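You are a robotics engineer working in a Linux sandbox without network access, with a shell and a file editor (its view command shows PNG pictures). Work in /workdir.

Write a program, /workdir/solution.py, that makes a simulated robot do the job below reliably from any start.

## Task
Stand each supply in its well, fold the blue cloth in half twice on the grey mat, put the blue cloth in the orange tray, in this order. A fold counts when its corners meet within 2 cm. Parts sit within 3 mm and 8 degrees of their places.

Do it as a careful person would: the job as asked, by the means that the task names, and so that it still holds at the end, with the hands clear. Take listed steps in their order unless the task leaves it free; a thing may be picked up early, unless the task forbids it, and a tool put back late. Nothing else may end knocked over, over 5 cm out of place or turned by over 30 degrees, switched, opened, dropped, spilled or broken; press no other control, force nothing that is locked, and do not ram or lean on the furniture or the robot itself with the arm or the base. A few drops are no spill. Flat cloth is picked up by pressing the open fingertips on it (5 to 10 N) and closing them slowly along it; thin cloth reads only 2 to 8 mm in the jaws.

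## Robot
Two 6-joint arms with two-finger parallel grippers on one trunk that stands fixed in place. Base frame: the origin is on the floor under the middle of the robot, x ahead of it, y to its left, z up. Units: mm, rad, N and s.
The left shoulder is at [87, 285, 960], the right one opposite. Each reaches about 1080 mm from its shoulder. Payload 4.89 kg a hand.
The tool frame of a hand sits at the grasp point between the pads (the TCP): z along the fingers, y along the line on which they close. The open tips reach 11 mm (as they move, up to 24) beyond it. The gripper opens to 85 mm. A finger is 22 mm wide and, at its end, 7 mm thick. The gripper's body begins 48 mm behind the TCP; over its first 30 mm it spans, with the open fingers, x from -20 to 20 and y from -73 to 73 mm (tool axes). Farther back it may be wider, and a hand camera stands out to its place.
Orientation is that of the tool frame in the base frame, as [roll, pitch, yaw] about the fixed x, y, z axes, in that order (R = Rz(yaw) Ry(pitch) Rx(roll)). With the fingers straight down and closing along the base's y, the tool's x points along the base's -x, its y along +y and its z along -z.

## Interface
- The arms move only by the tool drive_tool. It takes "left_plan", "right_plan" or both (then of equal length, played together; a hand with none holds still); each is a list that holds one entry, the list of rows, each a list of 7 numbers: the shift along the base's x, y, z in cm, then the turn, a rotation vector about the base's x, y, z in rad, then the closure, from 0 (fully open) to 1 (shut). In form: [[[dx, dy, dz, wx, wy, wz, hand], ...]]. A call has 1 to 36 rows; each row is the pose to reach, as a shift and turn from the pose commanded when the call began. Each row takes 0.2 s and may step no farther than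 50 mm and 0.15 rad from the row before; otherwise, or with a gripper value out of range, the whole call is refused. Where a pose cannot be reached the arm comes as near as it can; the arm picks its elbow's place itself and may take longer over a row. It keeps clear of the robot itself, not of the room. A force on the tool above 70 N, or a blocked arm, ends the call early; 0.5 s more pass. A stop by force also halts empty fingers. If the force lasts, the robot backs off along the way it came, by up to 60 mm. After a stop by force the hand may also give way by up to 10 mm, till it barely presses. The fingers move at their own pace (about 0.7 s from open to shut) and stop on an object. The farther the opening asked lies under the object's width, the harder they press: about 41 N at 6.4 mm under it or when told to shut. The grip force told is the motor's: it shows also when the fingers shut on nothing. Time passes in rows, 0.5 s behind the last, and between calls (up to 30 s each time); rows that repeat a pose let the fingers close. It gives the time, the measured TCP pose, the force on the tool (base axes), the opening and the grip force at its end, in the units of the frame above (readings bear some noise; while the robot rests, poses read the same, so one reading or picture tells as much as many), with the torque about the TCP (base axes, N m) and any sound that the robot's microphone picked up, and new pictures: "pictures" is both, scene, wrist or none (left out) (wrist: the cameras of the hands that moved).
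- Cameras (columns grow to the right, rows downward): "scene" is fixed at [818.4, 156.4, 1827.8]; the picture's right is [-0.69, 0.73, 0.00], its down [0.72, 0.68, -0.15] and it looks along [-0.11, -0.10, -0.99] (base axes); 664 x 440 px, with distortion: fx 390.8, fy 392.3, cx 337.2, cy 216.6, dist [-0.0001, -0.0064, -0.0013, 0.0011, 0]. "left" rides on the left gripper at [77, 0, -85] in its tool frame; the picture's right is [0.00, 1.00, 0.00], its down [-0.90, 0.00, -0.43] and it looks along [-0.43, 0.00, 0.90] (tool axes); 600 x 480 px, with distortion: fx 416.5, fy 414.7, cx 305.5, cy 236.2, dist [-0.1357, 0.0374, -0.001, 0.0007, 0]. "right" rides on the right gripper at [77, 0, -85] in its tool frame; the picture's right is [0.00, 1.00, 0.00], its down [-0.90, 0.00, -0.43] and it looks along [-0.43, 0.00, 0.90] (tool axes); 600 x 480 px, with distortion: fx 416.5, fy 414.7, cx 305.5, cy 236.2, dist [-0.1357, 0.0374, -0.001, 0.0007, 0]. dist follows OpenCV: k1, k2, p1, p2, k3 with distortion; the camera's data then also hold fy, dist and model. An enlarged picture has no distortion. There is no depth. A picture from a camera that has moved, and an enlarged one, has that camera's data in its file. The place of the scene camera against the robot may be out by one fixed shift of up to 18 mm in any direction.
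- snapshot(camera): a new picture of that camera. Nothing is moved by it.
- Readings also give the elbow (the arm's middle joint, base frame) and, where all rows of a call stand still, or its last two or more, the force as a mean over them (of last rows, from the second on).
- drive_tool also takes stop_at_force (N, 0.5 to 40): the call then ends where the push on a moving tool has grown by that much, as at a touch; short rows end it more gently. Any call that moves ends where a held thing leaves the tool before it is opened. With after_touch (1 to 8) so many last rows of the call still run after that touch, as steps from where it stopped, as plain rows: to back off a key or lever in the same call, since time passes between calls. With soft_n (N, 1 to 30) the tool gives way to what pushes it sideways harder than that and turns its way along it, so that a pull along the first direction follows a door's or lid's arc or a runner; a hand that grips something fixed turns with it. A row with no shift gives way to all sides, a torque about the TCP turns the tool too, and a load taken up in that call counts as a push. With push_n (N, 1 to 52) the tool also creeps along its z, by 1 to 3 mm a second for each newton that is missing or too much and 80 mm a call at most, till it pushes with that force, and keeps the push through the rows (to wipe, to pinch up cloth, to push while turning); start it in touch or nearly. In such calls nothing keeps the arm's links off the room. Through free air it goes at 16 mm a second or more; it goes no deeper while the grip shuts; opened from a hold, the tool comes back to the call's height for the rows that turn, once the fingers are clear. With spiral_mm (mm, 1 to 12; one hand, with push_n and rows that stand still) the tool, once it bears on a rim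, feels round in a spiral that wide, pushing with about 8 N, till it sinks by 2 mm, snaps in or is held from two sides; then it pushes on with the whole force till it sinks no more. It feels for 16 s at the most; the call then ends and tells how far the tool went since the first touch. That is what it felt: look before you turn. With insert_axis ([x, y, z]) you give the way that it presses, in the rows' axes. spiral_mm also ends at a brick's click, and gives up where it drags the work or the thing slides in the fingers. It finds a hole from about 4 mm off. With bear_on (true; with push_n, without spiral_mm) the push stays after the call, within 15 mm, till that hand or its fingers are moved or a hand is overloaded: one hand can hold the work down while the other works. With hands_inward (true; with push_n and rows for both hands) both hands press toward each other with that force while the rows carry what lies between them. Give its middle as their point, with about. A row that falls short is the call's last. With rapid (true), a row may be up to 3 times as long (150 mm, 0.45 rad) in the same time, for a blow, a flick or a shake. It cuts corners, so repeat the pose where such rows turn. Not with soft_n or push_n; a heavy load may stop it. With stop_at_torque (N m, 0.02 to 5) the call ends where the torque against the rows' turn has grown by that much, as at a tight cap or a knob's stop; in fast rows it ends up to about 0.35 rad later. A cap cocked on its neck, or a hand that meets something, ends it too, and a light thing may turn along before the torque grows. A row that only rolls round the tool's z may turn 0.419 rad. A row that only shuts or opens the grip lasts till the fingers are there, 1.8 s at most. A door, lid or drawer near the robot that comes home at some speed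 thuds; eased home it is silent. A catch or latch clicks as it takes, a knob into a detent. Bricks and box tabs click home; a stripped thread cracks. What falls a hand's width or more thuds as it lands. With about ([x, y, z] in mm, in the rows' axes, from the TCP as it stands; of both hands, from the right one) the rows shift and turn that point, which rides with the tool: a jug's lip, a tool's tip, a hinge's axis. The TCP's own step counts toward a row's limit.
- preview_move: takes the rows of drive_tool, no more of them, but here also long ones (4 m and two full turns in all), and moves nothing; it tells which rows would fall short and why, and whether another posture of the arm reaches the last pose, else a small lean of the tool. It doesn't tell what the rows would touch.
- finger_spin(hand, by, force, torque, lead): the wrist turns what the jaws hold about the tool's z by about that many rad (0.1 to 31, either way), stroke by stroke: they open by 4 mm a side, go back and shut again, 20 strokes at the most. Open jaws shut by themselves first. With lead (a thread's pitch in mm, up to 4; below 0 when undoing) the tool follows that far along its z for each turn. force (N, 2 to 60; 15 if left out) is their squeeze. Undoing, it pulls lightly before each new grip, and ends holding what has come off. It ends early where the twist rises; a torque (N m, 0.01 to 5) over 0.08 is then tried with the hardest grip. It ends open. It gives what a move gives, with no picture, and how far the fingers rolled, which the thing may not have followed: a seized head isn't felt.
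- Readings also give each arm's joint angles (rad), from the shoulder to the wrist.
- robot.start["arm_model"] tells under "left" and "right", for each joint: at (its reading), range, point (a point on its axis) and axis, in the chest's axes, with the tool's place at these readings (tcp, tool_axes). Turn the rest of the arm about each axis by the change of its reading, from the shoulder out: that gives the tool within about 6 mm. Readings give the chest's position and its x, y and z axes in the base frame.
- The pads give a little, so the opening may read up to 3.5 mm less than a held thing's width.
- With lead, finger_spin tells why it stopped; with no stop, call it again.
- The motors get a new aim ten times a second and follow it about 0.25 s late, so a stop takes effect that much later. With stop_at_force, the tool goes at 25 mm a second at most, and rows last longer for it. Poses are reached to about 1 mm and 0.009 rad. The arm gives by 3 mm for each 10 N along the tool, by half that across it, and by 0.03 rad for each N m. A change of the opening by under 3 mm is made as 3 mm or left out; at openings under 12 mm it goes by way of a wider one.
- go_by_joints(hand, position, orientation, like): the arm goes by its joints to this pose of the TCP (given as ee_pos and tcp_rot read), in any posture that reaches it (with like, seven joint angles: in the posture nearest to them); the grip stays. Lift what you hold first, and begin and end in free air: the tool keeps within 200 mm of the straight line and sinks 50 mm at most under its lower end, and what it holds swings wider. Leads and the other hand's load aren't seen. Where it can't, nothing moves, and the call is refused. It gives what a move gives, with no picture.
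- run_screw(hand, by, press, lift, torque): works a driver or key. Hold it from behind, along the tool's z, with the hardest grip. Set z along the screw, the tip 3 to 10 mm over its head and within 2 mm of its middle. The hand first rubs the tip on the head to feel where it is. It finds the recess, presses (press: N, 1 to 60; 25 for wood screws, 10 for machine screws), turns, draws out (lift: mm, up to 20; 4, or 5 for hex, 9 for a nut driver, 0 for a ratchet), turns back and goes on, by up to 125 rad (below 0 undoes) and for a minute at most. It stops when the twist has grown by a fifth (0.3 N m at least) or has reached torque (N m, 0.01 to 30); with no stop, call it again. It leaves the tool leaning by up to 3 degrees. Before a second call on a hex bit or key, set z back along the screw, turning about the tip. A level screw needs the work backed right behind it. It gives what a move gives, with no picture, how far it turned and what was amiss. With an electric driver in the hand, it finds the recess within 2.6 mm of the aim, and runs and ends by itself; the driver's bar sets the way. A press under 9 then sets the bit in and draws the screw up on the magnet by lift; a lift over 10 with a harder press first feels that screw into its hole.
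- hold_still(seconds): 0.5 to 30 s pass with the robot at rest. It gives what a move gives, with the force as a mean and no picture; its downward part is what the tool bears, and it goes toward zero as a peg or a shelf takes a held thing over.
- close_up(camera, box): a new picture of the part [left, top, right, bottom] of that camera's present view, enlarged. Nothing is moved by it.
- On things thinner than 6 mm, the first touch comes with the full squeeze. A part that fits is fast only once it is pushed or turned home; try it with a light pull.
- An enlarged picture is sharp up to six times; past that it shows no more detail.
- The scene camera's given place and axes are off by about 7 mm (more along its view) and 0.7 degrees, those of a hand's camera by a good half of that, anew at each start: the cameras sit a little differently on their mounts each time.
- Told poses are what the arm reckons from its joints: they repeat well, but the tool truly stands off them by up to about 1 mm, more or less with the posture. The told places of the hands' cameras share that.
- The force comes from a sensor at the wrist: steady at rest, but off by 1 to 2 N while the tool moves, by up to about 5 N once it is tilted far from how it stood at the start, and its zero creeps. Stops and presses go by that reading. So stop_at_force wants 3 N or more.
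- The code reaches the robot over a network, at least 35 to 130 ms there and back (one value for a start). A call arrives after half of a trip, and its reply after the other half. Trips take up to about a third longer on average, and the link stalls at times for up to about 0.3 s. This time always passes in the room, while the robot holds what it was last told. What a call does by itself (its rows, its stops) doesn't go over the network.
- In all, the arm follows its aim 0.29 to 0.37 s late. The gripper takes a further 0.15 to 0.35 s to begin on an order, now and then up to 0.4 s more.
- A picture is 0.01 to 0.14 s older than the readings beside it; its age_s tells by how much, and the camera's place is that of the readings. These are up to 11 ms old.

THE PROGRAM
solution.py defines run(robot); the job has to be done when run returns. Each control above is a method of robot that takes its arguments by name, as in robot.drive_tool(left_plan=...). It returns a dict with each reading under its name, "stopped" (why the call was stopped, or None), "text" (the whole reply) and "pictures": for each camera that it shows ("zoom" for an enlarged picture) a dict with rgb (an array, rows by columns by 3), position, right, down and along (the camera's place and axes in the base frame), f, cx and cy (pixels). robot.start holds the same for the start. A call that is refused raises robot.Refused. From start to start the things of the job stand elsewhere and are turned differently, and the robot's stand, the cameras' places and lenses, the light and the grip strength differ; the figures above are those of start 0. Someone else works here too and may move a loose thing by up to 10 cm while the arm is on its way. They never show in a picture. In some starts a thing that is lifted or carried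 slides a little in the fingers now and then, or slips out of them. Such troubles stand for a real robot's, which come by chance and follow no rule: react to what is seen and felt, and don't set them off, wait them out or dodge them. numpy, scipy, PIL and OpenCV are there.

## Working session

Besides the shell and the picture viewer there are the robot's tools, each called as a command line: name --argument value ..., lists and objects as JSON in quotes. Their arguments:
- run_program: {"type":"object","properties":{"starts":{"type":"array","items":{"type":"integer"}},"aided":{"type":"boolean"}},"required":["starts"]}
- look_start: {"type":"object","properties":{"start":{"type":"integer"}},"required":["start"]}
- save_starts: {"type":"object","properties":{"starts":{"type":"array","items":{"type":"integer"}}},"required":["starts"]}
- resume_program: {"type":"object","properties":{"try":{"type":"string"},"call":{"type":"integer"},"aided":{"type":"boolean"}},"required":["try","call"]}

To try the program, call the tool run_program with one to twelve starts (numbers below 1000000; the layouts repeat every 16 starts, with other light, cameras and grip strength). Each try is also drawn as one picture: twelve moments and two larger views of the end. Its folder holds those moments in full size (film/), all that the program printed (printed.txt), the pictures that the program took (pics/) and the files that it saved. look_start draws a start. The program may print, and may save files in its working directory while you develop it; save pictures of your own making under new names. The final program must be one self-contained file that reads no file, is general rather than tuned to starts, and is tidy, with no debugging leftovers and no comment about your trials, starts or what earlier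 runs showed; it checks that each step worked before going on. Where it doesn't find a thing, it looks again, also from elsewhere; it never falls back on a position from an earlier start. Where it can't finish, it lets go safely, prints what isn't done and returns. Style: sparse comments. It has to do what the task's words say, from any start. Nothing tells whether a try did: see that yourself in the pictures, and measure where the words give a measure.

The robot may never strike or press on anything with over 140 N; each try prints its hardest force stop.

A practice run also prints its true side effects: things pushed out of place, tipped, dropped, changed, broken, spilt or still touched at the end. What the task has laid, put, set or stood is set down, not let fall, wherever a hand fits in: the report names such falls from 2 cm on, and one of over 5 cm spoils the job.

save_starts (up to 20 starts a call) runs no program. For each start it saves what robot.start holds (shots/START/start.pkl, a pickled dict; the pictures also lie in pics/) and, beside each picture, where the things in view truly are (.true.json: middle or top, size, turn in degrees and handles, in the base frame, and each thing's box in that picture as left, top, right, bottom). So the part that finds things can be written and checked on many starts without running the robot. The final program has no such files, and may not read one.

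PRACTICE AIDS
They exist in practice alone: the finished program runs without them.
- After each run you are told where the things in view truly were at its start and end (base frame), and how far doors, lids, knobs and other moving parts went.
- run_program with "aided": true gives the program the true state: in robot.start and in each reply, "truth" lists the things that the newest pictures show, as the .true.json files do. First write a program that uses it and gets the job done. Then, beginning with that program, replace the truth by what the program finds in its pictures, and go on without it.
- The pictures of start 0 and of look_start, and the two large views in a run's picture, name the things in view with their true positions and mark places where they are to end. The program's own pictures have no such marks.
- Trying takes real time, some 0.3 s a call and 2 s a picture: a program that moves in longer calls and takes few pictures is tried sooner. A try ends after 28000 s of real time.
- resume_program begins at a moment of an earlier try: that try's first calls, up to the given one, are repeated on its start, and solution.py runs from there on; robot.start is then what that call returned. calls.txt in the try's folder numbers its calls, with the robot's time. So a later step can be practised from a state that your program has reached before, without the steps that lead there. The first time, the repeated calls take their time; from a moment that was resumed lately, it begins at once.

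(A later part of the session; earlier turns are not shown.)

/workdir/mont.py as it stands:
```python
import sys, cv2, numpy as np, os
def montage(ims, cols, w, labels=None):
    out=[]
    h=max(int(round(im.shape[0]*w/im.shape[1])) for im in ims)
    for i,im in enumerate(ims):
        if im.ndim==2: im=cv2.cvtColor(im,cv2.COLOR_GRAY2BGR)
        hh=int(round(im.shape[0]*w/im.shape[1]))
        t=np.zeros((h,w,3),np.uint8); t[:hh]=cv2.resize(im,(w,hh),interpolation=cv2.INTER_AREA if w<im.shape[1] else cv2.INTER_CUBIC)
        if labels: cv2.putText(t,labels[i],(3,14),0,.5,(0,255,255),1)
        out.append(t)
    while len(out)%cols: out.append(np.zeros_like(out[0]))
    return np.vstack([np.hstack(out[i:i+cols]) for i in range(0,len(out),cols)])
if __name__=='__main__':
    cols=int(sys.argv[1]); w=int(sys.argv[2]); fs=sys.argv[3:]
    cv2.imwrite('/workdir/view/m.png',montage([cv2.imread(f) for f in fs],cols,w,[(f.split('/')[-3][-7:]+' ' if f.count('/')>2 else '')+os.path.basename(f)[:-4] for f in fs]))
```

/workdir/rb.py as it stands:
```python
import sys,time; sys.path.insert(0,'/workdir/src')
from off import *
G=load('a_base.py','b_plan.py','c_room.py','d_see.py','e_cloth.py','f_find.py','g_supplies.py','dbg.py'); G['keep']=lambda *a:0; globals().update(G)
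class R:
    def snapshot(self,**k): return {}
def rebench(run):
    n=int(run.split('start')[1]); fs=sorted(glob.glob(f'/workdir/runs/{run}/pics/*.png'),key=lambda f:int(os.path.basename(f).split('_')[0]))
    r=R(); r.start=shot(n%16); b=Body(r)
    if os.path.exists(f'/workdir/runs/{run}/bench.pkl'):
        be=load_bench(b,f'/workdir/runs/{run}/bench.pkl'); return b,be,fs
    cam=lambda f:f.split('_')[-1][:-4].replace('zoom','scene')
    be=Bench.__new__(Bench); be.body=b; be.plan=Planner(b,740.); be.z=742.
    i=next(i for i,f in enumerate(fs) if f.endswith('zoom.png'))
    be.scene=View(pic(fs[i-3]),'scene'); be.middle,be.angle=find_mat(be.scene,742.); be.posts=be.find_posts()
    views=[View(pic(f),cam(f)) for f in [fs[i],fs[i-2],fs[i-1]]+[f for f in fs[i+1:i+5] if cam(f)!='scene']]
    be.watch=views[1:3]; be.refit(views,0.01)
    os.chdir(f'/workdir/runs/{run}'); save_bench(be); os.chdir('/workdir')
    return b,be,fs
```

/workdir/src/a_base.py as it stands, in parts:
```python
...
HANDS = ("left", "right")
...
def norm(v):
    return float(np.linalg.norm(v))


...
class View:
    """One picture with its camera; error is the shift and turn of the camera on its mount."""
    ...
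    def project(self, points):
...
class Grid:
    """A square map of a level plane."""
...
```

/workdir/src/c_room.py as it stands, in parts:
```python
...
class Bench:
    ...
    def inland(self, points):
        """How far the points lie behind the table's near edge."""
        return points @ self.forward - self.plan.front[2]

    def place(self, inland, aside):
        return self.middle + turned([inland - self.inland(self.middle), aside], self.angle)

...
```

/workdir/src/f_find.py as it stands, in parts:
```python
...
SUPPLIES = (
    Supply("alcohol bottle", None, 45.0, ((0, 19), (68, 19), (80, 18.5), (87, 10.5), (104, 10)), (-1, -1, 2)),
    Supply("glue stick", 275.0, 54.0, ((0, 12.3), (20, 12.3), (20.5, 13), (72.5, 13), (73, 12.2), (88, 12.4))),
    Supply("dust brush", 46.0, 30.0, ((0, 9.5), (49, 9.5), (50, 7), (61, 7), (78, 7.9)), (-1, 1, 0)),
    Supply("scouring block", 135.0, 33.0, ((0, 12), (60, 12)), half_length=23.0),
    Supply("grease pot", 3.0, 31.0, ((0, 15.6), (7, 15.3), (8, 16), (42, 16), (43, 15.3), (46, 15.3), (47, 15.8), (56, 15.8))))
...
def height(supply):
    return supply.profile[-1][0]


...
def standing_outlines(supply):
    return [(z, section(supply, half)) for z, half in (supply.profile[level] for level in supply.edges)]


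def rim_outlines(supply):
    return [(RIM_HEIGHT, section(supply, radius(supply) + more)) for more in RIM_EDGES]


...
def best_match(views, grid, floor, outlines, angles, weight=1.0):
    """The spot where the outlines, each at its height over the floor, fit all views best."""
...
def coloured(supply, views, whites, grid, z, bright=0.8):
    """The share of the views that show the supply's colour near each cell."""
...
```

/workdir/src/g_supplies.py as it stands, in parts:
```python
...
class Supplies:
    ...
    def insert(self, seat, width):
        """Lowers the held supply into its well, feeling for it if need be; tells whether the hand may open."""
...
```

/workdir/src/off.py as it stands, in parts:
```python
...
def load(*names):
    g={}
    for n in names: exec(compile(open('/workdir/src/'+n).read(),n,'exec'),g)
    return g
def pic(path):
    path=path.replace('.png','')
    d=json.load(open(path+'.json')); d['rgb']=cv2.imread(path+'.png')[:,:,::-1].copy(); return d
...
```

run_program --starts '[244,122,123,124,125,126,127,128,129,130,131,260]'

```text
start 244: the program ran to its end; ended at 682 s after 254 calls; force stops 0; side effects: none; picture: runs/053_start244/film.png
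truly, at the start (base frame, mm): glue stick middle [947.0, -231.0, 784.0], turned -8.0 degrees; small alcohol bottle middle [741.0, -318.0, 792.0], turned -26.0 degrees; grease pot middle [693.0, -275.0, 768.0], turned 82.0 degrees; dust brush middle [826.0, -261.0, 779.0], turned -168.0 degrees; scouring block middle [874.0, -82.0, 770.0], turned -144.0 degrees; blue cloth middle [601.0, -594.0, 759.0], its own corners [[692.0, -513.0, 743.0], [635.0, -599.0, 743.0], [606.0, -702.0, 746.0], [533.0, -524.0, 743.0]], 33% lying open; grey mat top [576.0, -576.0, 742.0], turned -135.0 degrees; care tray top [339.0, -792.0, 744.0], turned -135.0 degrees; orange tray middle [339.0, -792.0, 751.0], turned -135.0 degrees
truly, at the end (base frame, mm): glue stick middle [915.0, -300.0, 792.0], turned -113.0 degrees; small alcohol bottle middle [882.0, -334.0, 800.0], turned -27.0 degrees; grease pot middle [844.0, -370.0, 776.0], turned 113.0 degrees; dust brush middle [812.0, -404.0, 787.0], turned -169.0 degrees; scouring block middle [779.0, -435.0, 778.0], turned -135.0 degrees; blue cloth middle [338.0, -781.0, 749.0], its own corners [[339.0, -702.0, 745.0], [337.0, -702.0, 746.0], [342.0, -693.0, 752.0], [335.0, -701.0, 753.0]], 26% lying open; grey mat top [576.0, -576.0, 742.0], turned -135.0 degrees; care tray top [339.0, -792.0, 744.0], turned -135.0 degrees
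Done: the supplies stand in their wells and the cloth lies folded in the tray.

start 122: the program ran to its end; ended at 690 s after 292 calls; force stops 0; side effects: none; picture: runs/053_start122/film.png
truly, at the start (base frame, mm): glue stick middle [764.0, 356.0, 784.0], turned 42.0 degrees; small alcohol bottle middle [638.0, 215.0, 792.0], turned 168.0 degrees; grease pot middle [759.0, 126.0, 768.0], turned -16.0 degrees; dust brush middle [695.0, 297.0, 779.0], turned -116.0 degrees; scouring block middle [721.0, 222.0, 770.0], turned -77.0 degrees; blue cloth middle [815.0, -89.0, 758.0], its own corners [[831.0, 24.0, 743.0], [843.0, -72.0, 743.0], [884.0, -160.0, 743.0], [717.0, -87.0, 743.0]], 33% lying open; grey mat top [815.0, -100.0, 742.0], turned -90.0 degrees; care tray top [800.0, -420.0, 744.0], turned -90.0 degrees; orange tray middle [800.0, -420.0, 751.0], turned -90.0 degrees
truly, at the end (base frame, mm): glue stick middle [860.0, 335.0, 792.0], turned 43.0 degrees; small alcohol bottle middle [860.0, 286.0, 800.0], turned 138.0 degrees; grease pot middle [859.0, 234.0, 776.0], turned -69.0 degrees; dust brush middle [859.0, 188.0, 787.0], turned -116.0 degrees; scouring block middle [858.0, 142.0, 778.0], turned -91.0 degrees; blue cloth middle [795.0, -413.0, 748.0], its own corners [[741.0, -479.0, 748.0], [738.0, -472.0, 747.0], [735.0, -475.0, 745.0], [737.0, -471.0, 754.0]], 27% lying open; grey mat top [815.0, -100.0, 742.0], turned -90.0 degrees; care tray top [800.0, -420.0, 744.0], turned -90.0 degrees; orange tray middle [800.0, -420.0, 751.0], turned -90.0 degrees
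Done: the supplies stand in their wells and the cloth lies folded in the tray.

start 123: the program ran to its end; ended at 795 s after 334 calls; force stops 0; side effects: none; picture: runs/053_start123/film.png
truly, at the start (base frame, mm): glue stick middle [798.0, 350.0, 784.0], turned 110.0 degrees; small alcohol bottle middle [763.0, 197.0, 792.0], turned 157.0 degrees; grease pot middle [651.0, 201.0, 768.0], turned 49.0 degrees; dust brush middle [636.0, 254.0, 779.0], turned -105.0 degrees; scouring block middle [670.0, 357.0, 770.0], turned 136.0 degrees; blue cloth middle [866.0, -179.0, 760.0], its own corners [[856.0, -70.0, 752.0], [832.0, -152.0, 743.0], [940.0, -272.0, 753.0], [782.0, -162.0, 743.0]], 34% lying open; grey mat top [815.0, -150.0, 742.0], turned -90.0 degrees; care tray top [800.0, -470.0, 744.0], turned -90.0 degrees; orange tray middle [800.0, -470.0, 751.0], turned -90.0 degrees
truly, at the end (base frame, mm): glue stick middle [860.0, 285.0, 792.0], turned 35.0 degrees; small alcohol bottle middle [859.0, 237.0, 800.0], turned 156.0 degrees; grease pot middle [859.0, 184.0, 776.0], turned -11.0 degrees; dust brush middle [860.0, 137.0, 787.0], turned -76.0 degrees; scouring block middle [860.0, 91.0, 778.0], turned 90.0 degrees; blue cloth middle [799.0, -473.0, 748.0], its own corners [[741.0, -413.0, 747.0], [743.0, -408.0, 755.0], [740.0, -415.0, 752.0], [739.0, -411.0, 745.0]], 26% lying open; grey mat top [815.0, -150.0, 742.0], turned -90.0 degrees; care tray top [800.0, -470.0, 744.0], turned -90.0 degrees; orange tray middle [800.0, -470.0, 751.0], turned -90.0 degrees
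Done: the supplies stand in their wells and the cloth lies folded in the tray.

start 124: the program ran to its end; ended at 760 s after 301 calls; force stops 0; side effects: none; picture: runs/053_start124/film.png
truly, at the start (base frame, mm): glue stick middle [800.0, 135.0, 784.0], turned 30.0 degrees; small alcohol bottle middle [643.0, 396.0, 792.0], turned 21.0 degrees; grease pot middle [646.0, 139.0, 768.0], turned 72.0 degrees; dust brush middle [682.0, 239.0, 779.0], turned -82.0 degrees; scouring block middle [676.0, 301.0, 770.0], turned 171.0 degrees; blue cloth middle [771.0, -165.0, 759.0], its own corners [[789.0, -45.0, 744.0], [797.0, -149.0, 743.0], [852.0, -239.0, 743.0], [670.0, -167.0, 743.0]], 34% lying open; grey mat top [815.0, -150.0, 742.0], turned -90.0 degrees; care tray top [800.0, -470.0, 744.0], turned -90.0 degrees
truly, at the end (base frame, mm): glue stick middle [860.0, 285.0, 792.0], turned 30.0 degrees; small alcohol bottle middle [643.0, 396.0, 792.0], turned 21.0 degrees; grease pot middle [859.0, 184.0, 776.0], turned 87.0 degrees; dust brush middle [860.0, 137.0, 787.0], turned -97.0 degrees; scouring block middle [859.0, 91.0, 778.0], turned 90.0 degrees; blue cloth middle [771.0, -165.0, 759.0], its own corners [[789.0, -45.0, 744.0], [797.0, -149.0, 743.0], [852.0, -239.0, 743.0], [670.0, -167.0, 743.0]], 34% lying open; grey mat top [815.0, -150.0, 742.0], turned -90.0 degrees; care tray top [800.0, -470.0, 744.0], turned -90.0 degrees; orange tray middle [800.0, -470.0, 751.0], turned -90.0 degrees
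Not done: standing the supplies in their wells, folding the cloth twice, putting the cloth in the tray (not in a well: alcohol bottle).

start 125: the program ran to its end; ended at 604 s after 268 calls; force stops 0; side effects: none; picture: runs/053_start125/film.png
truly, at the start (base frame, mm): glue stick middle [658.0, 247.0, 784.0], turned 48.0 degrees; small alcohol bottle middle [732.0, 240.0, 792.0], turned -35.0 degrees; grease pot middle [691.0, 316.0, 768.0], turned 31.0 degrees; dust brush middle [778.0, 444.0, 779.0], turned -91.0 degrees; scouring block middle [663.0, 375.0, 770.0], turned 71.0 degrees; blue cloth middle [823.0, -48.0, 759.0], its own corners [[791.0, 59.0, 744.0], [824.0, -27.0, 743.0], [923.0, -108.0, 743.0], [728.0, -76.0, 743.0]], 33% lying open; grey mat top [815.0, 0.0, 742.0], turned -90.0 degrees; care tray top [800.0, -320.0, 744.0], turned -90.0 degrees
truly, at the end (base frame, mm): glue stick middle [859.0, 434.0, 792.0], turned -12.0 degrees; small alcohol bottle middle [860.0, 386.0, 800.0], turned -35.0 degrees; grease pot middle [859.0, 334.0, 776.0], turned 16.0 degrees; dust brush middle [859.0, 287.0, 787.0], turned -91.0 degrees; scouring block middle [858.0, 242.0, 778.0], turned 90.0 degrees; blue cloth middle [800.0, -313.0, 748.0], its own corners [[743.0, -375.0, 745.0], [745.0, -373.0, 757.0], [741.0, -378.0, 749.0], [741.0, -373.0, 747.0]], 27% lying open; grey mat top [815.0, 0.0, 742.0], turned -90.0 degrees; care tray top [800.0, -320.0, 744.0], turned -90.0 degrees
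Done: the supplies stand in their wells and the cloth lies folded in the tray.

start 126: the program ran to its end; ended at 778 s after 311 calls; force stops 0; side effects: none; picture: runs/053_start126/film.png
truly, at the start (base frame, mm): glue stick middle [708.0, 268.0, 784.0], turned 149.0 degrees; small alcohol bottle middle [743.0, 350.0, 792.0], turned 128.0 degrees; grease pot middle [633.0, 201.0, 768.0], turned 135.0 degrees; dust brush middle [754.0, 402.0, 779.0], turned -92.0 degrees; scouring block middle [638.0, 325.0, 770.0], turned -11.0 degrees; blue cloth middle [827.0, 24.0, 760.0], its own corners [[838.0, 137.0, 744.0], [839.0, 51.0, 743.0], [913.0, -40.0, 743.0], [756.0, -18.0, 743.0]], 33% lying open; grey mat top [815.0, 0.0, 742.0], turned -90.0 degrees; care tray top [800.0, -320.0, 744.0], turned -90.0 degrees; orange tray middle [800.0, -320.0, 751.0], turned -90.0 degrees
truly, at the end (base frame, mm): glue stick middle [860.0, 435.0, 792.0], turned 164.0 degrees; small alcohol bottle middle [860.0, 386.0, 800.0], turned 128.0 degrees; grease pot middle [847.0, 329.0, 788.0], turned 94.0 degrees; dust brush middle [859.0, 287.0, 787.0], turned -169.0 degrees; scouring block middle [859.0, 241.0, 778.0], turned -90.0 degrees; blue cloth middle [803.0, -316.0, 748.0], its own corners [[738.0, -257.0, 745.0], [744.0, -266.0, 757.0], [739.0, -260.0, 754.0], [756.0, -272.0, 749.0]], 27% lying open; grey mat top [815.0, 0.0, 742.0], turned -90.0 degrees; care tray top [800.0, -320.0, 744.0], turned -90.0 degrees
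Done: the supplies stand in their wells and the cloth lies folded in the tray.

start 127: the program ran to its end; ended at 608 s after 257 calls; force stops 0; side effects: none; picture: runs/053_start127/film.png
truly, at the start (base frame, mm): glue stick middle [806.0, 561.0, 784.0], turned 32.0 degrees; small alcohol bottle middle [760.0, 321.0, 792.0], turned 116.0 degrees; grease pot middle [662.0, 326.0, 768.0], turned -140.0 degrees; dust brush middle [734.0, 387.0, 779.0], turned -81.0 degrees; scouring block middle [724.0, 594.0, 770.0], turned 3.0 degrees; blue cloth middle [800.0, 70.0, 760.0], its own corners [[870.0, 169.0, 743.0], [819.0, 89.0, 743.0], [870.0, -8.0, 743.0], [696.0, 70.0, 743.0]], 34% lying open; grey mat top [815.0, 50.0, 742.0], turned -90.0 degrees; care tray top [800.0, -270.0, 744.0], turned -90.0 degrees; orange tray middle [800.0, -270.0, 751.0], turned -90.0 degrees
truly, at the end (base frame, mm): glue stick middle [860.0, 484.0, 792.0], turned 32.0 degrees; small alcohol bottle middle [859.0, 436.0, 800.0], turned 56.0 degrees; grease pot middle [859.0, 384.0, 776.0], turned 161.0 degrees; dust brush middle [859.0, 338.0, 787.0], turned -65.0 degrees; scouring block middle [858.0, 292.0, 778.0], turned -90.0 degrees; blue cloth middle [798.0, -269.0, 748.0], its own corners [[740.0, -209.0, 750.0], [738.0, -210.0, 745.0], [738.0, -210.0, 747.0], [739.0, -207.0, 748.0]], 27% lying open; grey mat top [815.0, 50.0, 742.0], turned -90.0 degrees; care tray top [800.0, -270.0, 744.0], turned -90.0 degrees
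Done: the supplies stand in their wells and the cloth lies folded in the tray.

start 128: the program ran to its end; ended at 659 s after 282 calls; force stops 0; side effects: none; picture: runs/053_start128/film.png
truly, at the start (base frame, mm): glue stick middle [796.0, 233.0, 784.0], turned -140.0 degrees; small alcohol bottle middle [713.0, 355.0, 792.0], turned -173.0 degrees; grease pot middle [834.0, 333.0, 768.0], turned -11.0 degrees; dust brush middle [747.0, 413.0, 779.0], turned -75.0 degrees; scouring block middle [739.0, 298.0, 770.0], turned -80.0 degrees; blue cloth middle [824.0, -6.0, 763.0], its own corners [[841.0, 119.0, 757.0], [834.0, 20.0, 743.0], [895.0, -69.0, 765.0], [726.0, 4.0, 743.0]], 31% lying open; grey mat top [865.0, 0.0, 742.0], turned -90.0 degrees; care tray top [850.0, -320.0, 744.0], turned -90.0 degrees
truly, at the end (base frame, mm): glue stick middle [910.0, 434.0, 792.0], turned -140.0 degrees; small alcohol bottle middle [910.0, 386.0, 800.0], turned 126.0 degrees; grease pot middle [909.0, 334.0, 776.0], turned -11.0 degrees; dust brush middle [910.0, 287.0, 787.0], turned -75.0 degrees; scouring block middle [910.0, 241.0, 778.0], turned -90.0 degrees; blue cloth middle [850.0, -323.0, 748.0], its own corners [[792.0, -261.0, 750.0], [795.0, -262.0, 745.0], [791.0, -264.0, 747.0], [793.0, -257.0, 747.0]], 26% lying open; grey mat top [865.0, 0.0, 742.0], turned -90.0 degrees; care tray top [850.0, -320.0, 744.0], turned -90.0 degrees
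Done: the supplies stand in their wells and the cloth lies folded in the tray.

start 129: the program ran to its end; ended at 683 s after 295 calls; force stops 0; side effects: none; picture: runs/053_start129/film.png
truly, at the start (base frame, mm): glue stick middle [794.0, 115.0, 784.0], turned 122.0 degrees; small alcohol bottle middle [672.0, 215.0, 792.0], turned 138.0 degrees; grease pot middle [664.0, 287.0, 768.0], turned -35.0 degrees; dust brush middle [751.0, 188.0, 779.0], turned -66.0 degrees; scouring block middle [697.0, 140.0, 770.0], turned 72.0 degrees; blue cloth middle [818.0, -71.0, 761.0], its own corners [[837.0, 34.0, 743.0], [848.0, -62.0, 743.0], [885.0, -140.0, 743.0], [724.0, -72.0, 743.0]], 30% lying open; grey mat top [815.0, -100.0, 742.0], turned -90.0 degrees; care tray top [800.0, -420.0, 744.0], turned -90.0 degrees; orange tray middle [800.0, -420.0, 751.0], turned -90.0 degrees
truly, at the end (base frame, mm): glue stick middle [860.0, 334.0, 792.0], turned 122.0 degrees; small alcohol bottle middle [859.0, 286.0, 800.0], turned 93.0 degrees; grease pot middle [858.0, 234.0, 776.0], turned -19.0 degrees; dust brush middle [860.0, 187.0, 787.0], turned -111.0 degrees; scouring block middle [858.0, 141.0, 778.0], turned 90.0 degrees; blue cloth middle [801.0, -417.0, 749.0], its own corners [[752.0, -480.0, 745.0], [741.0, -470.0, 754.0], [741.0, -481.0, 752.0], [752.0, -465.0, 749.0]], 27% lying open; grey mat top [815.0, -100.0, 742.0], turned -90.0 degrees; care tray top [800.0, -420.0, 744.0], turned -90.0 degrees; orange tray middle [800.0, -420.0, 751.0], turned -90.0 degrees
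Done: the supplies stand in their wells and the cloth lies folded in the tray.

start 130: the program ran to its end; ended at 745 s after 295 calls; force stops 0; side effects: none; picture: runs/053_start130/film.png
truly, at the start (base frame, mm): glue stick middle [742.0, 267.0, 784.0], turned -133.0 degrees; small alcohol bottle middle [747.0, 171.0, 792.0], turned 13.0 degrees; grease pot middle [691.0, 213.0, 768.0], turned 10.0 degrees; dust brush middle [749.0, 341.0, 779.0], turned -82.0 degrees; scouring block middle [667.0, 461.0, 770.0], turned -125.0 degrees; blue cloth middle [765.0, -79.0, 760.0], its own corners [[751.0, 22.0, 743.0], [792.0, -55.0, 743.0], [854.0, -129.0, 743.0], [676.0, -105.0, 743.0]], 30% lying open; grey mat top [815.0, -50.0, 742.0], turned -90.0 degrees; care tray top [800.0, -370.0, 744.0], turned -90.0 degrees; orange tray middle [800.0, -370.0, 751.0], turned -90.0 degrees
truly, at the end (base frame, mm): glue stick middle [859.0, 384.0, 792.0], turned 153.0 degrees; small alcohol bottle middle [859.0, 336.0, 800.0], turned 12.0 degrees; grease pot middle [859.0, 284.0, 776.0], turned -47.0 degrees; dust brush middle [859.0, 238.0, 787.0], turned -67.0 degrees; scouring block middle [859.0, 191.0, 778.0], turned -90.0 degrees; blue cloth middle [799.0, -372.0, 748.0], its own corners [[739.0, -429.0, 747.0], [733.0, -427.0, 748.0], [737.0, -429.0, 752.0], [739.0, -432.0, 745.0]], 27% lying open; grey mat top [815.0, -50.0, 742.0], turned -90.0 degrees; care tray top [800.0, -370.0, 744.0], turned -90.0 degrees; orange tray middle [800.0, -370.0, 751.0], turned -90.0 degrees
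Done: the supplies stand in their wells and the cloth lies folded in the tray.

start 131: the program ran to its end; ended at 680 s after 289 calls; force stops 0; side effects: none; picture: runs/053_start131/film.png
truly, at the start (base frame, mm): glue stick middle [828.0, 563.0, 784.0], turned 91.0 degrees; small alcohol bottle middle [681.0, 275.0, 792.0], turned -94.0 degrees; grease pot middle [685.0, 467.0, 768.0], turned -75.0 degrees; dust brush middle [654.0, 393.0, 779.0], turned -100.0 degrees; scouring block middle [707.0, 333.0, 770.0], turned 101.0 degrees; blue cloth middle [755.0, 26.0, 760.0], its own corners [[741.0, 140.0, 744.0], [780.0, 48.0, 743.0], [845.0, -38.0, 743.0], [661.0, 13.0, 743.0]], 30% lying open; grey mat top [815.0, 50.0, 742.0], turned -90.0 degrees; care tray top [800.0, -270.0, 744.0], turned -90.0 degrees; orange tray middle [800.0, -270.0, 751.0], turned -90.0 degrees
truly, at the end (base frame, mm): glue stick middle [860.0, 485.0, 792.0], turned 91.0 degrees; small alcohol bottle middle [859.0, 436.0, 800.0], turned -155.0 degrees; grease pot middle [860.0, 384.0, 776.0], turned -90.0 degrees; dust brush middle [859.0, 337.0, 787.0], turned -176.0 degrees; scouring block middle [859.0, 291.0, 778.0], turned 90.0 degrees; blue cloth middle [807.0, -270.0, 748.0], its own corners [[749.0, -326.0, 747.0], [738.0, -324.0, 746.0], [743.0, -326.0, 755.0], [748.0, -327.0, 745.0]], 27% lying open; grey mat top [815.0, 50.0, 742.0], turned -90.0 degrees; care tray top [800.0, -270.0, 744.0], turned -90.0 degrees
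Done: the supplies stand in their wells and the cloth lies folded in the tray.

start 260: the program ran to its end; ended at 803 s after 302 calls; force stops 0; side effects: none; picture: runs/053_start260/film.png
truly, at the start (base frame, mm): glue stick middle [947.0, -231.0, 784.0], turned -8.0 degrees; small alcohol bottle middle [741.0, -318.0, 792.0], turned -26.0 degrees; grease pot middle [693.0, -275.0, 768.0], turned 82.0 degrees; dust brush middle [826.0, -261.0, 779.0], turned -168.0 degrees; scouring block middle [874.0, -82.0, 770.0], turned -144.0 degrees; blue cloth middle [601.0, -594.0, 759.0], its own corners [[692.0, -513.0, 743.0], [635.0, -599.0, 743.0], [606.0, -702.0, 746.0], [533.0, -524.0, 743.0]], 33% lying open; grey mat top [576.0, -576.0, 742.0], turned -135.0 degrees; care tray top [339.0, -792.0, 744.0], turned -135.0 degrees; orange tray middle [339.0, -792.0, 751.0], turned -135.0 degrees
truly, at the end (base frame, mm): glue stick middle [915.0, -300.0, 792.0], turned -112.0 degrees; small alcohol bottle middle [882.0, -334.0, 800.0], turned -26.0 degrees; grease pot middle [845.0, -370.0, 776.0], turned 113.0 degrees; dust brush middle [812.0, -404.0, 787.0], turned -168.0 degrees; scouring block middle [779.0, -436.0, 778.0], turned -135.0 degrees; blue cloth middle [341.0, -794.0, 749.0], its own corners [[339.0, -718.0, 745.0], [334.0, -715.0, 746.0], [339.0, -703.0, 746.0], [337.0, -711.0, 752.0]], 28% lying open; grey mat top [576.0, -576.0, 742.0], turned -135.0 degrees; care tray top [339.0, -792.0, 744.0], turned -135.0 degrees
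Done: the supplies stand in their wells and the cloth lies folded in the tray.
```

```bash
cd /workdir; cp solution.py final_053.py; for r in 124 126; do ls runs/053_start$r/pics/*.png | xargs -n1 basename | sed 's/.png//' | head -70 | tr '\n' ' '; echo; echo; done;  ls runs/053_start126/pics/*.png | tail -5
```

```text
000_left 000_right 000_scene 001_scene 003_left 004_right 005_zoom 016_left 019_left 025_right 029_right 033_scene 035_left 036_zoom 040_left 041_zoom 052_left 053_zoom 057_left 058_zoom 068_left 069_zoom 073_left 076_left 087_left 088_zoom 092_left 095_left 098_left 101_left 102_zoom 106_left 109_left 120_left 121_zoom 125_left 128_left 138_left 139_zoom 143_left 146_left 158_left 159_zoom 163_left 166_left 169_left 170_zoom 172_left 173_zoom 177_left 180_left 181_zoom 183_left 184_zoom 188_left 191_left 192_zoom 194_left 195_zoom 199_left 202_left 203_zoom 205_left 206_zoom 210_left 213_left 216_left 217_zoom 226_left 227_zoom 

000_left 000_right 000_scene 001_scene 003_left 004_right 005_zoom 016_left 022_right 026_right 030_scene 032_left 033_zoom 037_left 040_left 052_left 053_zoom 057_left 060_left 069_left 070_zoom 074_left 077_left 089_left 090_zoom 094_left 097_left 108_left 109_zoom 113_left 116_left 127_left 128_zoom 132_left 135_left 150_left 151_zoom 155_zoom 156_zoom 157_zoom 170_zoom 171_zoom 172_zoom 180_zoom 181_zoom 182_zoom 191_zoom 192_zoom 193_zoom 201_zoom 203_zoom 204_zoom 208_zoom 215_zoom 216_zoom 217_zoom 231_left 232_zoom 241_zoom 242_zoom 243_zoom 247_zoom 254_zoom 255_zoom 256_zoom 264_left 265_zoom 268_scene 277_zoom 278_zoom 

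runs/053_start126/pics/343_zoom.png
runs/053_start126/pics/346_left.png
runs/053_start126/pics/349_left.png
runs/053_start126/pics/351_left.png
runs/053_start126/pics/352_zoom.png
```

```bash
cd /workdir && P=runs/053_start124/pics; python3 mont.py 4 450 $P/035_left.png $P/036_zoom.png $P/040_left.png $P/041_zoom.png $P/052_left.png $P/057_left.png $P/092_left.png $P/095_left.png $P/098_left.png $P/163_left.png $P/166_left.png $P/177_left.png; cat > /tmp/s124.py <<'EOF'
import sys; sys.path.insert(0,'/workdir')
from rb import *
b,be,fs=rebench('053_start124')
s=SUPPLIES[0]
centre=be.place(170,340); grid=Grid(centre,290,1.0,be.angle)
P='/workdir/runs/053_start124/pics/'
for k in (35,52,68,87,101,120,138,158,172,183):
    views=[View(pic(P+f'{k:03d}_left.png'),'left',b.error['left']),View(pic(P+f'{k+1:03d}_zoom.png'),'scene',b.error['scene'])]
    doubt=(be.inland(grid.points)>0)*1.0
    w=doubt*coloured(s,views,be.white,grid,be.table+.6*height(s))
    st=best_match(views,grid,be.table,standing_outlines(s),[0.],w)
    near=np.linalg.norm(grid.points-[643,396],axis=-1)<8
    tr=[round(best_match(v,grid,be.table,standing_outlines(s),[0.],w*near).score,2) for v in (views,views[:1],views[1:])]
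    sc=best_match(views[1:],grid,be.table,standing_outlines(s),[0.],w)
    print(k,st.point.round(),round(st.score,2),'true',tr,'scene alone',sc.point.round(),round(sc.score,2),views[0].project(np.array([643,396,844.])).round(),flush=True)
EOF
python3 /tmp/s124.py
```

```text
[1] mat [ 815.404 -150.543  742.      -0.003  174.784  179.843] 0.15 {'left': array([ 1.677,  5.681, 11.402,  0.009,  0.005, -0.005]), 'right': array([ 0.449, -1.09 , -3.905, -0.006, -0.002, -0.003]), 'scene': array([-5.88 ,  3.337,  3.19 , -0.007,  0.001, -0.018])}
[1] table edge 215.0
35 [825. 167.] 0.2 true [0.05, 0.02, 0.09] scene alone [850. 115.] 0.5 [373. -78.]
52 [825. 257.] 0.21 true [0.05, 0.02, 0.13] scene alone [850. 115.] 0.49 [372. -79.]
68 [646. 352.] 0.28 true [0.1, 0.02, 0.45] scene alone [644. 394.] 0.45 [444. -35.]
87 [846. 120.] 0.26 true [0.1, 0.02, 0.46] scene alone [645. 394.] 0.46 [238. -79.]
101 [846. 120.] 0.25 true [0.09, 0.02, 0.45] scene alone [645. 394.] 0.45 [235. -79.]
120 [678. 250.] 0.22 true [0.05, 0.02, 0.13] scene alone [850. 115.] 0.49 [434. -59.]
138 [819. 198.] 0.19 true [0.05, 0.02, 0.13] scene alone [677. 247.] 0.26 [434. -59.]
158 [823. 108.] 0.18 true [0.06, 0.02, 0.12] scene alone [854. 216.] 0.28 [432. -56.]
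172 [818. 251.] 0.18 true [0.06, 0.02, 0.14] scene alone [853. 217.] 0.29 [432. -57.]
183 [770.  -4.] 0.17 true [0.08, 0.02, 0.33] scene alone [645. 394.] 0.33 [304. -86.]
```

View /workdir/view/m.png

```text
The path /workdir/view/m.png does not exist. Please provide a valid path.
```

```bash
cd /workdir && P=runs/053_start124/pics; Q=runs/053_start126/pics; python3 mont.py 4 480 $P/035_left.png $P/036_zoom.png $P/087_left.png $P/088_zoom.png $Q/127_left.png $Q/132_left.png $Q/150_left.png $Q/151_zoom.png $(ls $Q/*.png | tail -8); ls $Q/*.png | tail -12; sed -n 130,152p runs/053_start126/calls.txt | tr '\n' ';'
```

```text
runs/053_start126/pics/327_left.png
runs/053_start126/pics/330_left.png
runs/053_start126/pics/332_left.png
runs/053_start126/pics/333_zoom.png
runs/053_start126/pics/337_left.png
runs/053_start126/pics/340_left.png
runs/053_start126/pics/342_left.png
runs/053_start126/pics/343_zoom.png
runs/053_start126/pics/346_left.png
runs/053_start126/pics/349_left.png
runs/053_start126/pics/351_left.png
runs/053_start126/pics/352_zoom.png
130 318.6 s drive_tool;131 320.1 s drive_tool;132 334.0 s drive_tool;133 335.2 s drive_tool;134 342.9 s drive_tool;135 346.1 s drive_tool;136 351.8 s drive_tool;137 354.4 s drive_tool;138 355.9 s drive_tool;139 362.0 s drive_tool;140 362.2 s close_up;141 362.3 s close_up;142 362.5 s close_up;143 366.8 s drive_tool;144 368.3 s drive_tool;145 369.8 s drive_tool;146 373.4 s drive_tool;147 375.2 s drive_tool;148 378.9 s drive_tool;149 379.1 s close_up;150 379.2 s close_up;151 379.4 s close_up;152 385.5 s drive_tool;
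```

View /workdir/view/m.png

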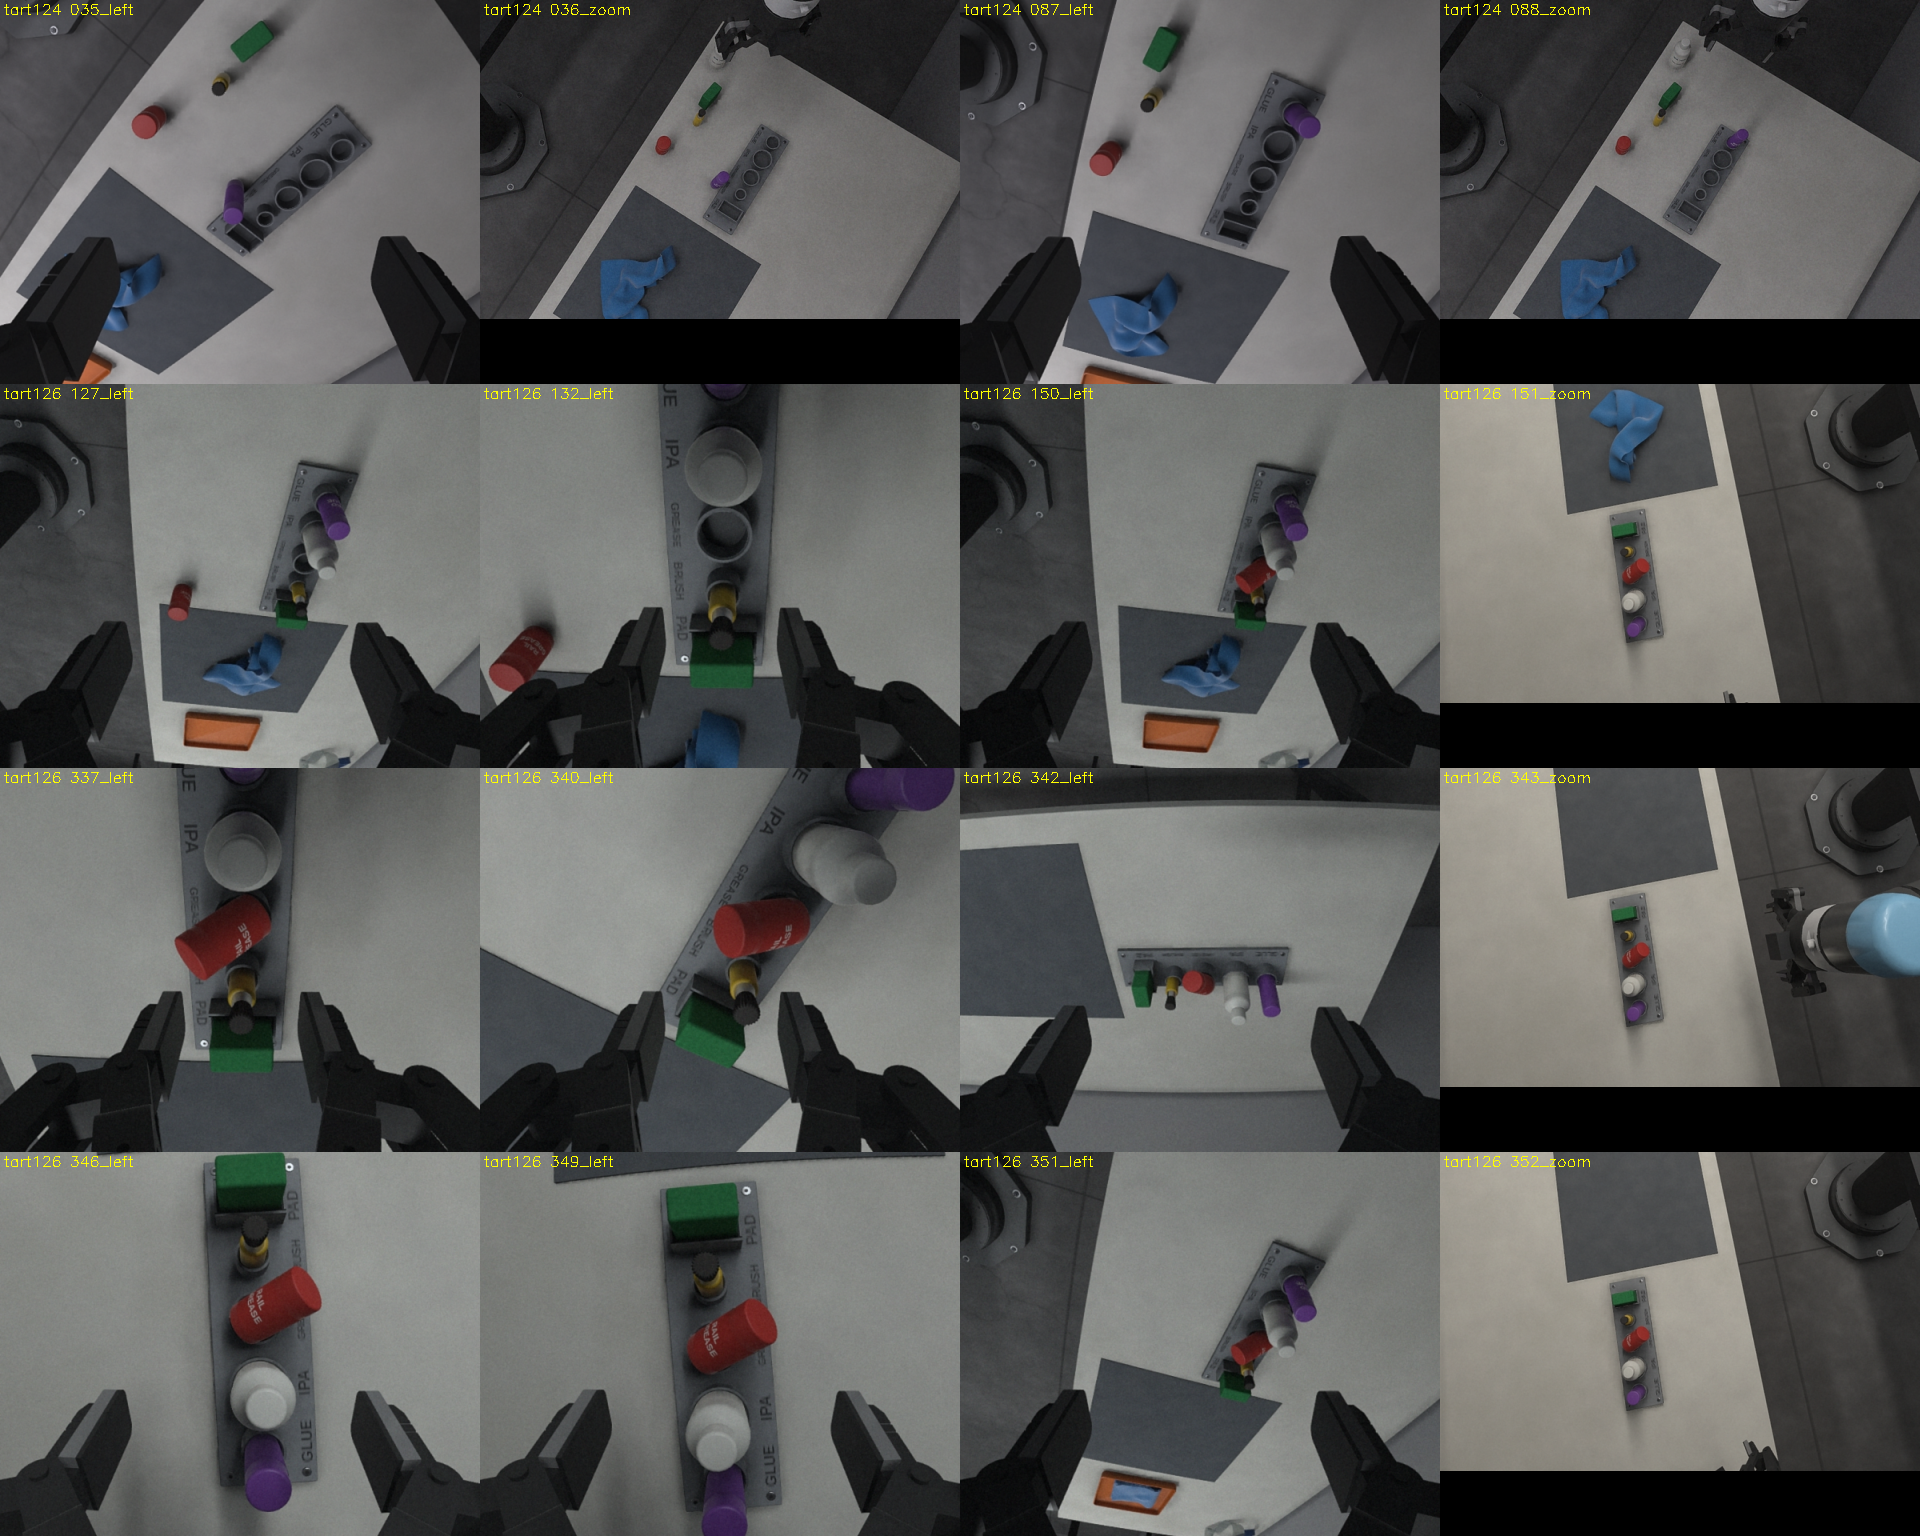

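```bash
cd /workdir && sed -n 88,126p runs/053_start126/calls.txt | tr '\n' ';'; echo; cat > /tmp/inw.py <<'EOF'
import sys; sys.path.insert(0,'/workdir')
from rb import *
G['note']=lambda *a:0
part=int(sys.argv[1])
for run in sorted(os.path.basename(p) for p in glob.glob('/workdir/runs/05[013]_start*'))[part::2]:
    b,be,fs=rebench(run)
    num=lambda f:int(os.path.basename(f)[:3]); cam=lambda f:f.split('_')[-1][:-4]
    pairs=[(f,g) for f,g in zip(fs,fs[1:]) if num(f)>20 and cam(f) in HANDS and cam(g)=='zoom' and num(g)==num(f)+1 and json.load(open(g[:-4]+'.json'))['position'][2]>1400]
    V=lambda p:[View(pic(p[0]),cam(p[0]),b.error[cam(p[0])]),View(pic(p[1]),'scene',b.error['scene'])]
    grid=Grid(be.place(250,340),170,1.0,be.angle)
    turns = {s: np.arange(0, np.pi, 0.08) if s.half_length else [0.0] for s in SUPPLIES}
    wells={s: best_match(V(pairs[0]), grid, be.table, rim_outlines(s), turns[s]) for s in SUPPLIES}
    views=V(pairs[-1]); out=[]
    for s in SUPPLIES:
        g=Grid(wells[s].point,60,1.0,be.angle)
        w=coloured(s,views,be.white,g,be.table+.6*height(s))*(np.linalg.norm(g.points-wells[s].point,axis=-1)<5)
        out.append('%.2f(%.2f %.2f)'%tuple(best_match(v,g,be.table+8,standing_outlines(s),[wells[s].angle],w).score for v in (views,views[:1],views[1:])))
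    print(run,*out,flush=True)
    pickle.dump(([tuple(wells[s]) for s in SUPPLIES],pairs),open(f'/workdir/runs/{run}/wells.pkl','wb'))
EOF
(python3 /tmp/inw.py 0 > /tmp/i0 & python3 /tmp/inw.py 1 > /tmp/i1; wait); sort /tmp/i0 /tmp/i1
```

```text
88 205.6 s close_up;89 219.4 s drive_tool;90 220.3 s drive_tool;91 220.5 s snapshot;92 223.7 s drive_tool;93 224.7 s drive_tool;94 224.8 s snapshot;95 226.3 s drive_tool;96 229.4 s drive_tool;97 231.6 s drive_tool;98 235.1 s drive_tool;99 237.8 s drive_tool;100 239.7 s drive_tool;101 241.3 s drive_tool;102 244.0 s drive_tool;103 244.2 s snapshot;104 244.3 s close_up;105 258.3 s drive_tool;106 259.3 s drive_tool;107 259.4 s snapshot;108 262.2 s drive_tool;109 263.2 s drive_tool;110 263.3 s snapshot;111 264.9 s drive_tool;112 267.2 s drive_tool;113 269.4 s drive_tool;114 273.3 s drive_tool;115 274.4 s drive_tool;116 276.8 s drive_tool;117 284.4 s drive_tool;118 286.1 s drive_tool;119 293.8 s drive_tool;120 296.0 s drive_tool;121 297.7 s drive_tool;122 300.7 s drive_tool;123 300.8 s snapshot;124 301.1 s close_up;125 312.6 s drive_tool;126 313.7 s drive_tool;
050_start101 0.50(0.49 0.47) 0.64(0.63 0.65) 0.21(0.25 0.18) 0.52(0.51 0.53) 0.69(0.70 0.68)
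050_start102 0.50(0.49 0.51) 0.68(0.68 0.68) 0.26(0.25 0.26) 0.53(0.53 0.53) 0.72(0.74 0.71)
050_start103 0.49(0.41 0.59) 0.60(0.66 0.55) 0.31(0.35 0.27) 0.53(0.48 0.58) 0.67(0.66 0.69)
050_start104 0.49(0.45 0.54) 0.58(0.56 0.60) 0.23(0.24 0.22) 0.57(0.52 0.63) 0.71(0.68 0.74)
050_start105 0.49(0.44 0.54) 0.60(0.63 0.58) 0.28(0.28 0.28) 0.64(0.64 0.65) 0.70(0.70 0.70)
050_start106 0.49(0.49 0.50) 0.66(0.66 0.66) 0.23(0.25 0.21) 0.51(0.50 0.51) 0.71(0.73 0.70)
050_start107 0.50(0.48 0.53) 0.68(0.65 0.70) 0.25(0.25 0.25) 0.54(0.50 0.57) 0.70(0.71 0.68)
050_start108 0.51(0.43 0.59) 0.60(0.66 0.55) 0.35(0.35 0.35) 0.57(0.50 0.65) 0.69(0.70 0.68)
050_start109 0.46(0.45 0.48) 0.60(0.58 0.57) 0.27(0.29 0.23) 0.49(0.62 0.47) 0.69(0.70 0.50)
050_start110 0.50(0.48 0.52) 0.65(0.64 0.66) 0.25(0.27 0.22) 0.58(0.53 0.63) 0.71(0.74 0.69)
050_start111 0.50(0.47 0.54) 0.62(0.65 0.60) 0.25(0.27 0.24) 0.56(0.54 0.58) 0.70(0.71 0.68)
050_start180 0.45(0.45 0.45) 0.61(0.63 0.60) 0.33(0.32 0.34) 0.53(0.66 0.42) 0.68(0.70 0.65)
051_start112 0.48(0.45 0.51) 0.68(0.68 0.69) 0.21(0.31 0.17) 0.51(0.52 0.51) 0.70(0.71 0.69)
051_start113 0.49(0.46 0.53) 0.65(0.65 0.65) 0.32(0.31 0.32) 0.52(0.50 0.55) 0.72(0.73 0.72)
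051_start114 0.46(0.43 0.50) 0.67(0.68 0.67) 0.28(0.35 0.23) 0.55(0.53 0.58) 0.69(0.68 0.69)
051_start115 0.51(0.45 0.57) 0.59(0.62 0.57) 0.33(0.33 0.33) 0.53(0.54 0.51) 0.74(0.72 0.76)
051_start117 0.50(0.46 0.54) 0.70(0.71 0.69) 0.29(0.36 0.23) 0.54(0.51 0.56) 0.68(0.68 0.67)
051_start118 0.07(0.03 0.09) 0.65(0.66 0.64) 0.28(0.38 0.22) 0.53(0.52 0.54) 0.65(0.68 0.62)
051_start119 0.51(0.46 0.56) 0.28(0.29 0.28) 0.26(0.26 0.26) 0.59(0.54 0.65) 0.71(0.67 0.76)
051_start120 0.48(0.43 0.54) 0.67(0.70 0.65) 0.27(0.30 0.24) 0.61(0.60 0.63) 0.66(0.64 0.68)
051_start121 0.47(0.42 0.53) 0.60(0.64 0.56) 0.31(0.35 0.27) 0.57(0.53 0.63) 0.72(0.72 0.72)
051_start212 0.52(0.50 0.54) 0.63(0.66 0.60) 0.31(0.30 0.32) 0.58(0.60 0.56) 0.72(0.73 0.71)
051_start228 0.52(0.48 0.56) 0.61(0.66 0.57) 0.27(0.24 0.29) 0.58(0.63 0.54) 0.73(0.77 0.70)
051_start244 0.48(0.42 0.56) 0.43(0.35 0.32) 0.24(0.24 0.24) 0.53(0.54 0.52) 0.72(0.74 0.69)
053_start122 0.50(0.45 0.56) 0.62(0.65 0.60) 0.32(0.31 0.33) 0.63(0.63 0.63) 0.70(0.71 0.69)
053_start123 0.49(0.42 0.56) 0.65(0.65 0.65) 0.27(0.30 0.24) 0.55(0.53 0.58) 0.71(0.73 0.68)
053_start124 0.06(0.04 0.07) 0.56(0.58 0.54) 0.22(0.25 0.19) 0.53(0.53 0.53) 0.70(0.68 0.73)
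053_start125 0.51(0.52 0.50) 0.66(0.63 0.68) 0.19(0.26 0.14) 0.54(0.54 0.54) 0.69(0.70 0.69)
053_start126 0.49(0.43 0.55) 0.65(0.61 0.70) 0.26(0.25 0.27) 0.60(0.52 0.68) 0.16(0.07 0.36)
053_start127 0.49(0.44 0.54) 0.68(0.68 0.69) 0.25(0.34 0.19) 0.57(0.56 0.59) 0.68(0.69 0.67)
053_start128 0.48(0.46 0.50) 0.65(0.65 0.65) 0.21(0.21 0.22) 0.57(0.54 0.60) 0.68(0.65 0.71)
053_start129 0.51(0.45 0.59) 0.62(0.64 0.60) 0.29(0.26 0.32) 0.55(0.53 0.54) 0.65(0.67 0.64)
053_start130 0.50(0.49 0.51) 0.69(0.69 0.70) 0.23(0.32 0.17) 0.51(0.50 0.51) 0.70(0.71 0.69)
053_start131 0.49(0.44 0.55) 0.63(0.68 0.58) 0.35(0.34 0.36) 0.54(0.51 0.58) 0.71(0.70 0.72)
053_start244 0.49(0.45 0.53) 0.33(0.35 0.31) 0.23(0.21 0.26) 0.50(0.51 0.50) 0.70(0.70 0.70)
053_start260 0.44(0.42 0.47) 0.38(0.33 0.32) 0.23(0.21 0.26) 0.55(0.52 0.58) 0.69(0.70 0.69)
```

```bash
cd /workdir && sed -n 60,90p src/dbg.py; cat full.sh src/exp_sup.py src/exp.py src/logwrap.py
```

```text
    if not t: return ''
    c=np.array(t['own_corners'])
    return '|'.join(' '.join(f'{x:.0f}' for x in k) for k in c)+f" open {t['lies_open']} gaps "+' '.join(f'{norm(c[i]-c[j]):.0f}' for i,j in ((0,1),(2,3),(0,3),(1,2),(0,2),(1,3)))
def rel(c, tag, d):
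    t=tcloth(c.body.robot.snapshot(camera='scene'))
    if t:
        k=np.array(t['own_corners']); d=unit(d); q=(k[:,:2]-k[:,:2].mean(0))@np.array([d,across(d)]).T
        note('REL',tag,'|'.join(f'{a:.0f} {b:.0f} {z-743:.0f}' for (a,b),z in zip(q,k[:,2])), tfmt(t).split('open')[1])
LEAD1=0.;LEAD2=2.
MAXT=5;MAXS=3;TWICE=False
def tsup(b,sp):
    for t in (b.robot.snapshot(camera='scene').get('truth') if b.robot.start.get('truth') else []):
        if sp.name in t['name']: note('TRUE',sp.name,t['centre'],t['yaw'],'tilt',t.get('tilt'))
MAXF=12
FORCE=[]
def forced(a):
    if a in FORCE: FORCE.remove(a); note('FORCED'); return True
    return False
def startno(): return int(os.getcwd().split('start')[-1].split('_')[0])

FUMBLE=0; FUMBLED=set()
def fumble(S,sp,route):
    if sp in FUMBLED or len(FUMBLED)>=FUMBLE: return None
    FUMBLED.add(sp); b=S.body; h=S.hand
    rng=np.random.default_rng(int(os.getcwd().split('start')[-1].split('_')[0])*7+len(FUMBLED))
    part=rng.uniform(0.1,0.7); p=route[0]+(route[1]-route[0])*part
    p[4:]+=rng.choice([-1,1])*0.5*along(p[3]+(np.pi/2 if sp.half_length and b.width(h)<30 else 0))
    b.move(h,route[0],p,speed=90); b.grip([h],70,70,70); b.move(h,raised(b.aim[h],50)); b.grip([h],0); note('FUMBLE',sp.name,p)
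    return 'dropped'

MOST_LOOKS=40
#!/bin/bash
cd /workdir && ./build.sh a_base.py b_plan.py c_room.py d_see.py e_cloth.py f_find.py g_supplies.py dbg.py ${1:-h_run.py} logwrap.py && python3 undef.py

NOCLOTH=True;FUMBLE=5;MAXS=13
def run(robot):
    b = Body(robot)
    be = get_bench(b)
    Supplies(be).stand_all()

def run(robot):
    b = Body(robot)
    if startno() in (87, 88, 196): FORCE.append("slip")
    be = get_bench(b)
    be.plan.things=np.array([[*be.middle+turned([30,y],be.angle),790,45] for y in (230,280,330,380,430)])
    Cloth(be).fold_and_stow()
    be.plan.park()

_run = run
def run(robot):
    import sys, traceback
    keep = sys.stdout
    sys.stdout = open('log.txt', 'w', buffering=1)
    fix_start(robot)
    try:
        _run(robot)
    except Exception:
        traceback.print_exc(file=sys.stdout); traceback.print_exc(file=keep)
    finally:
        sys.stdout = keep
```

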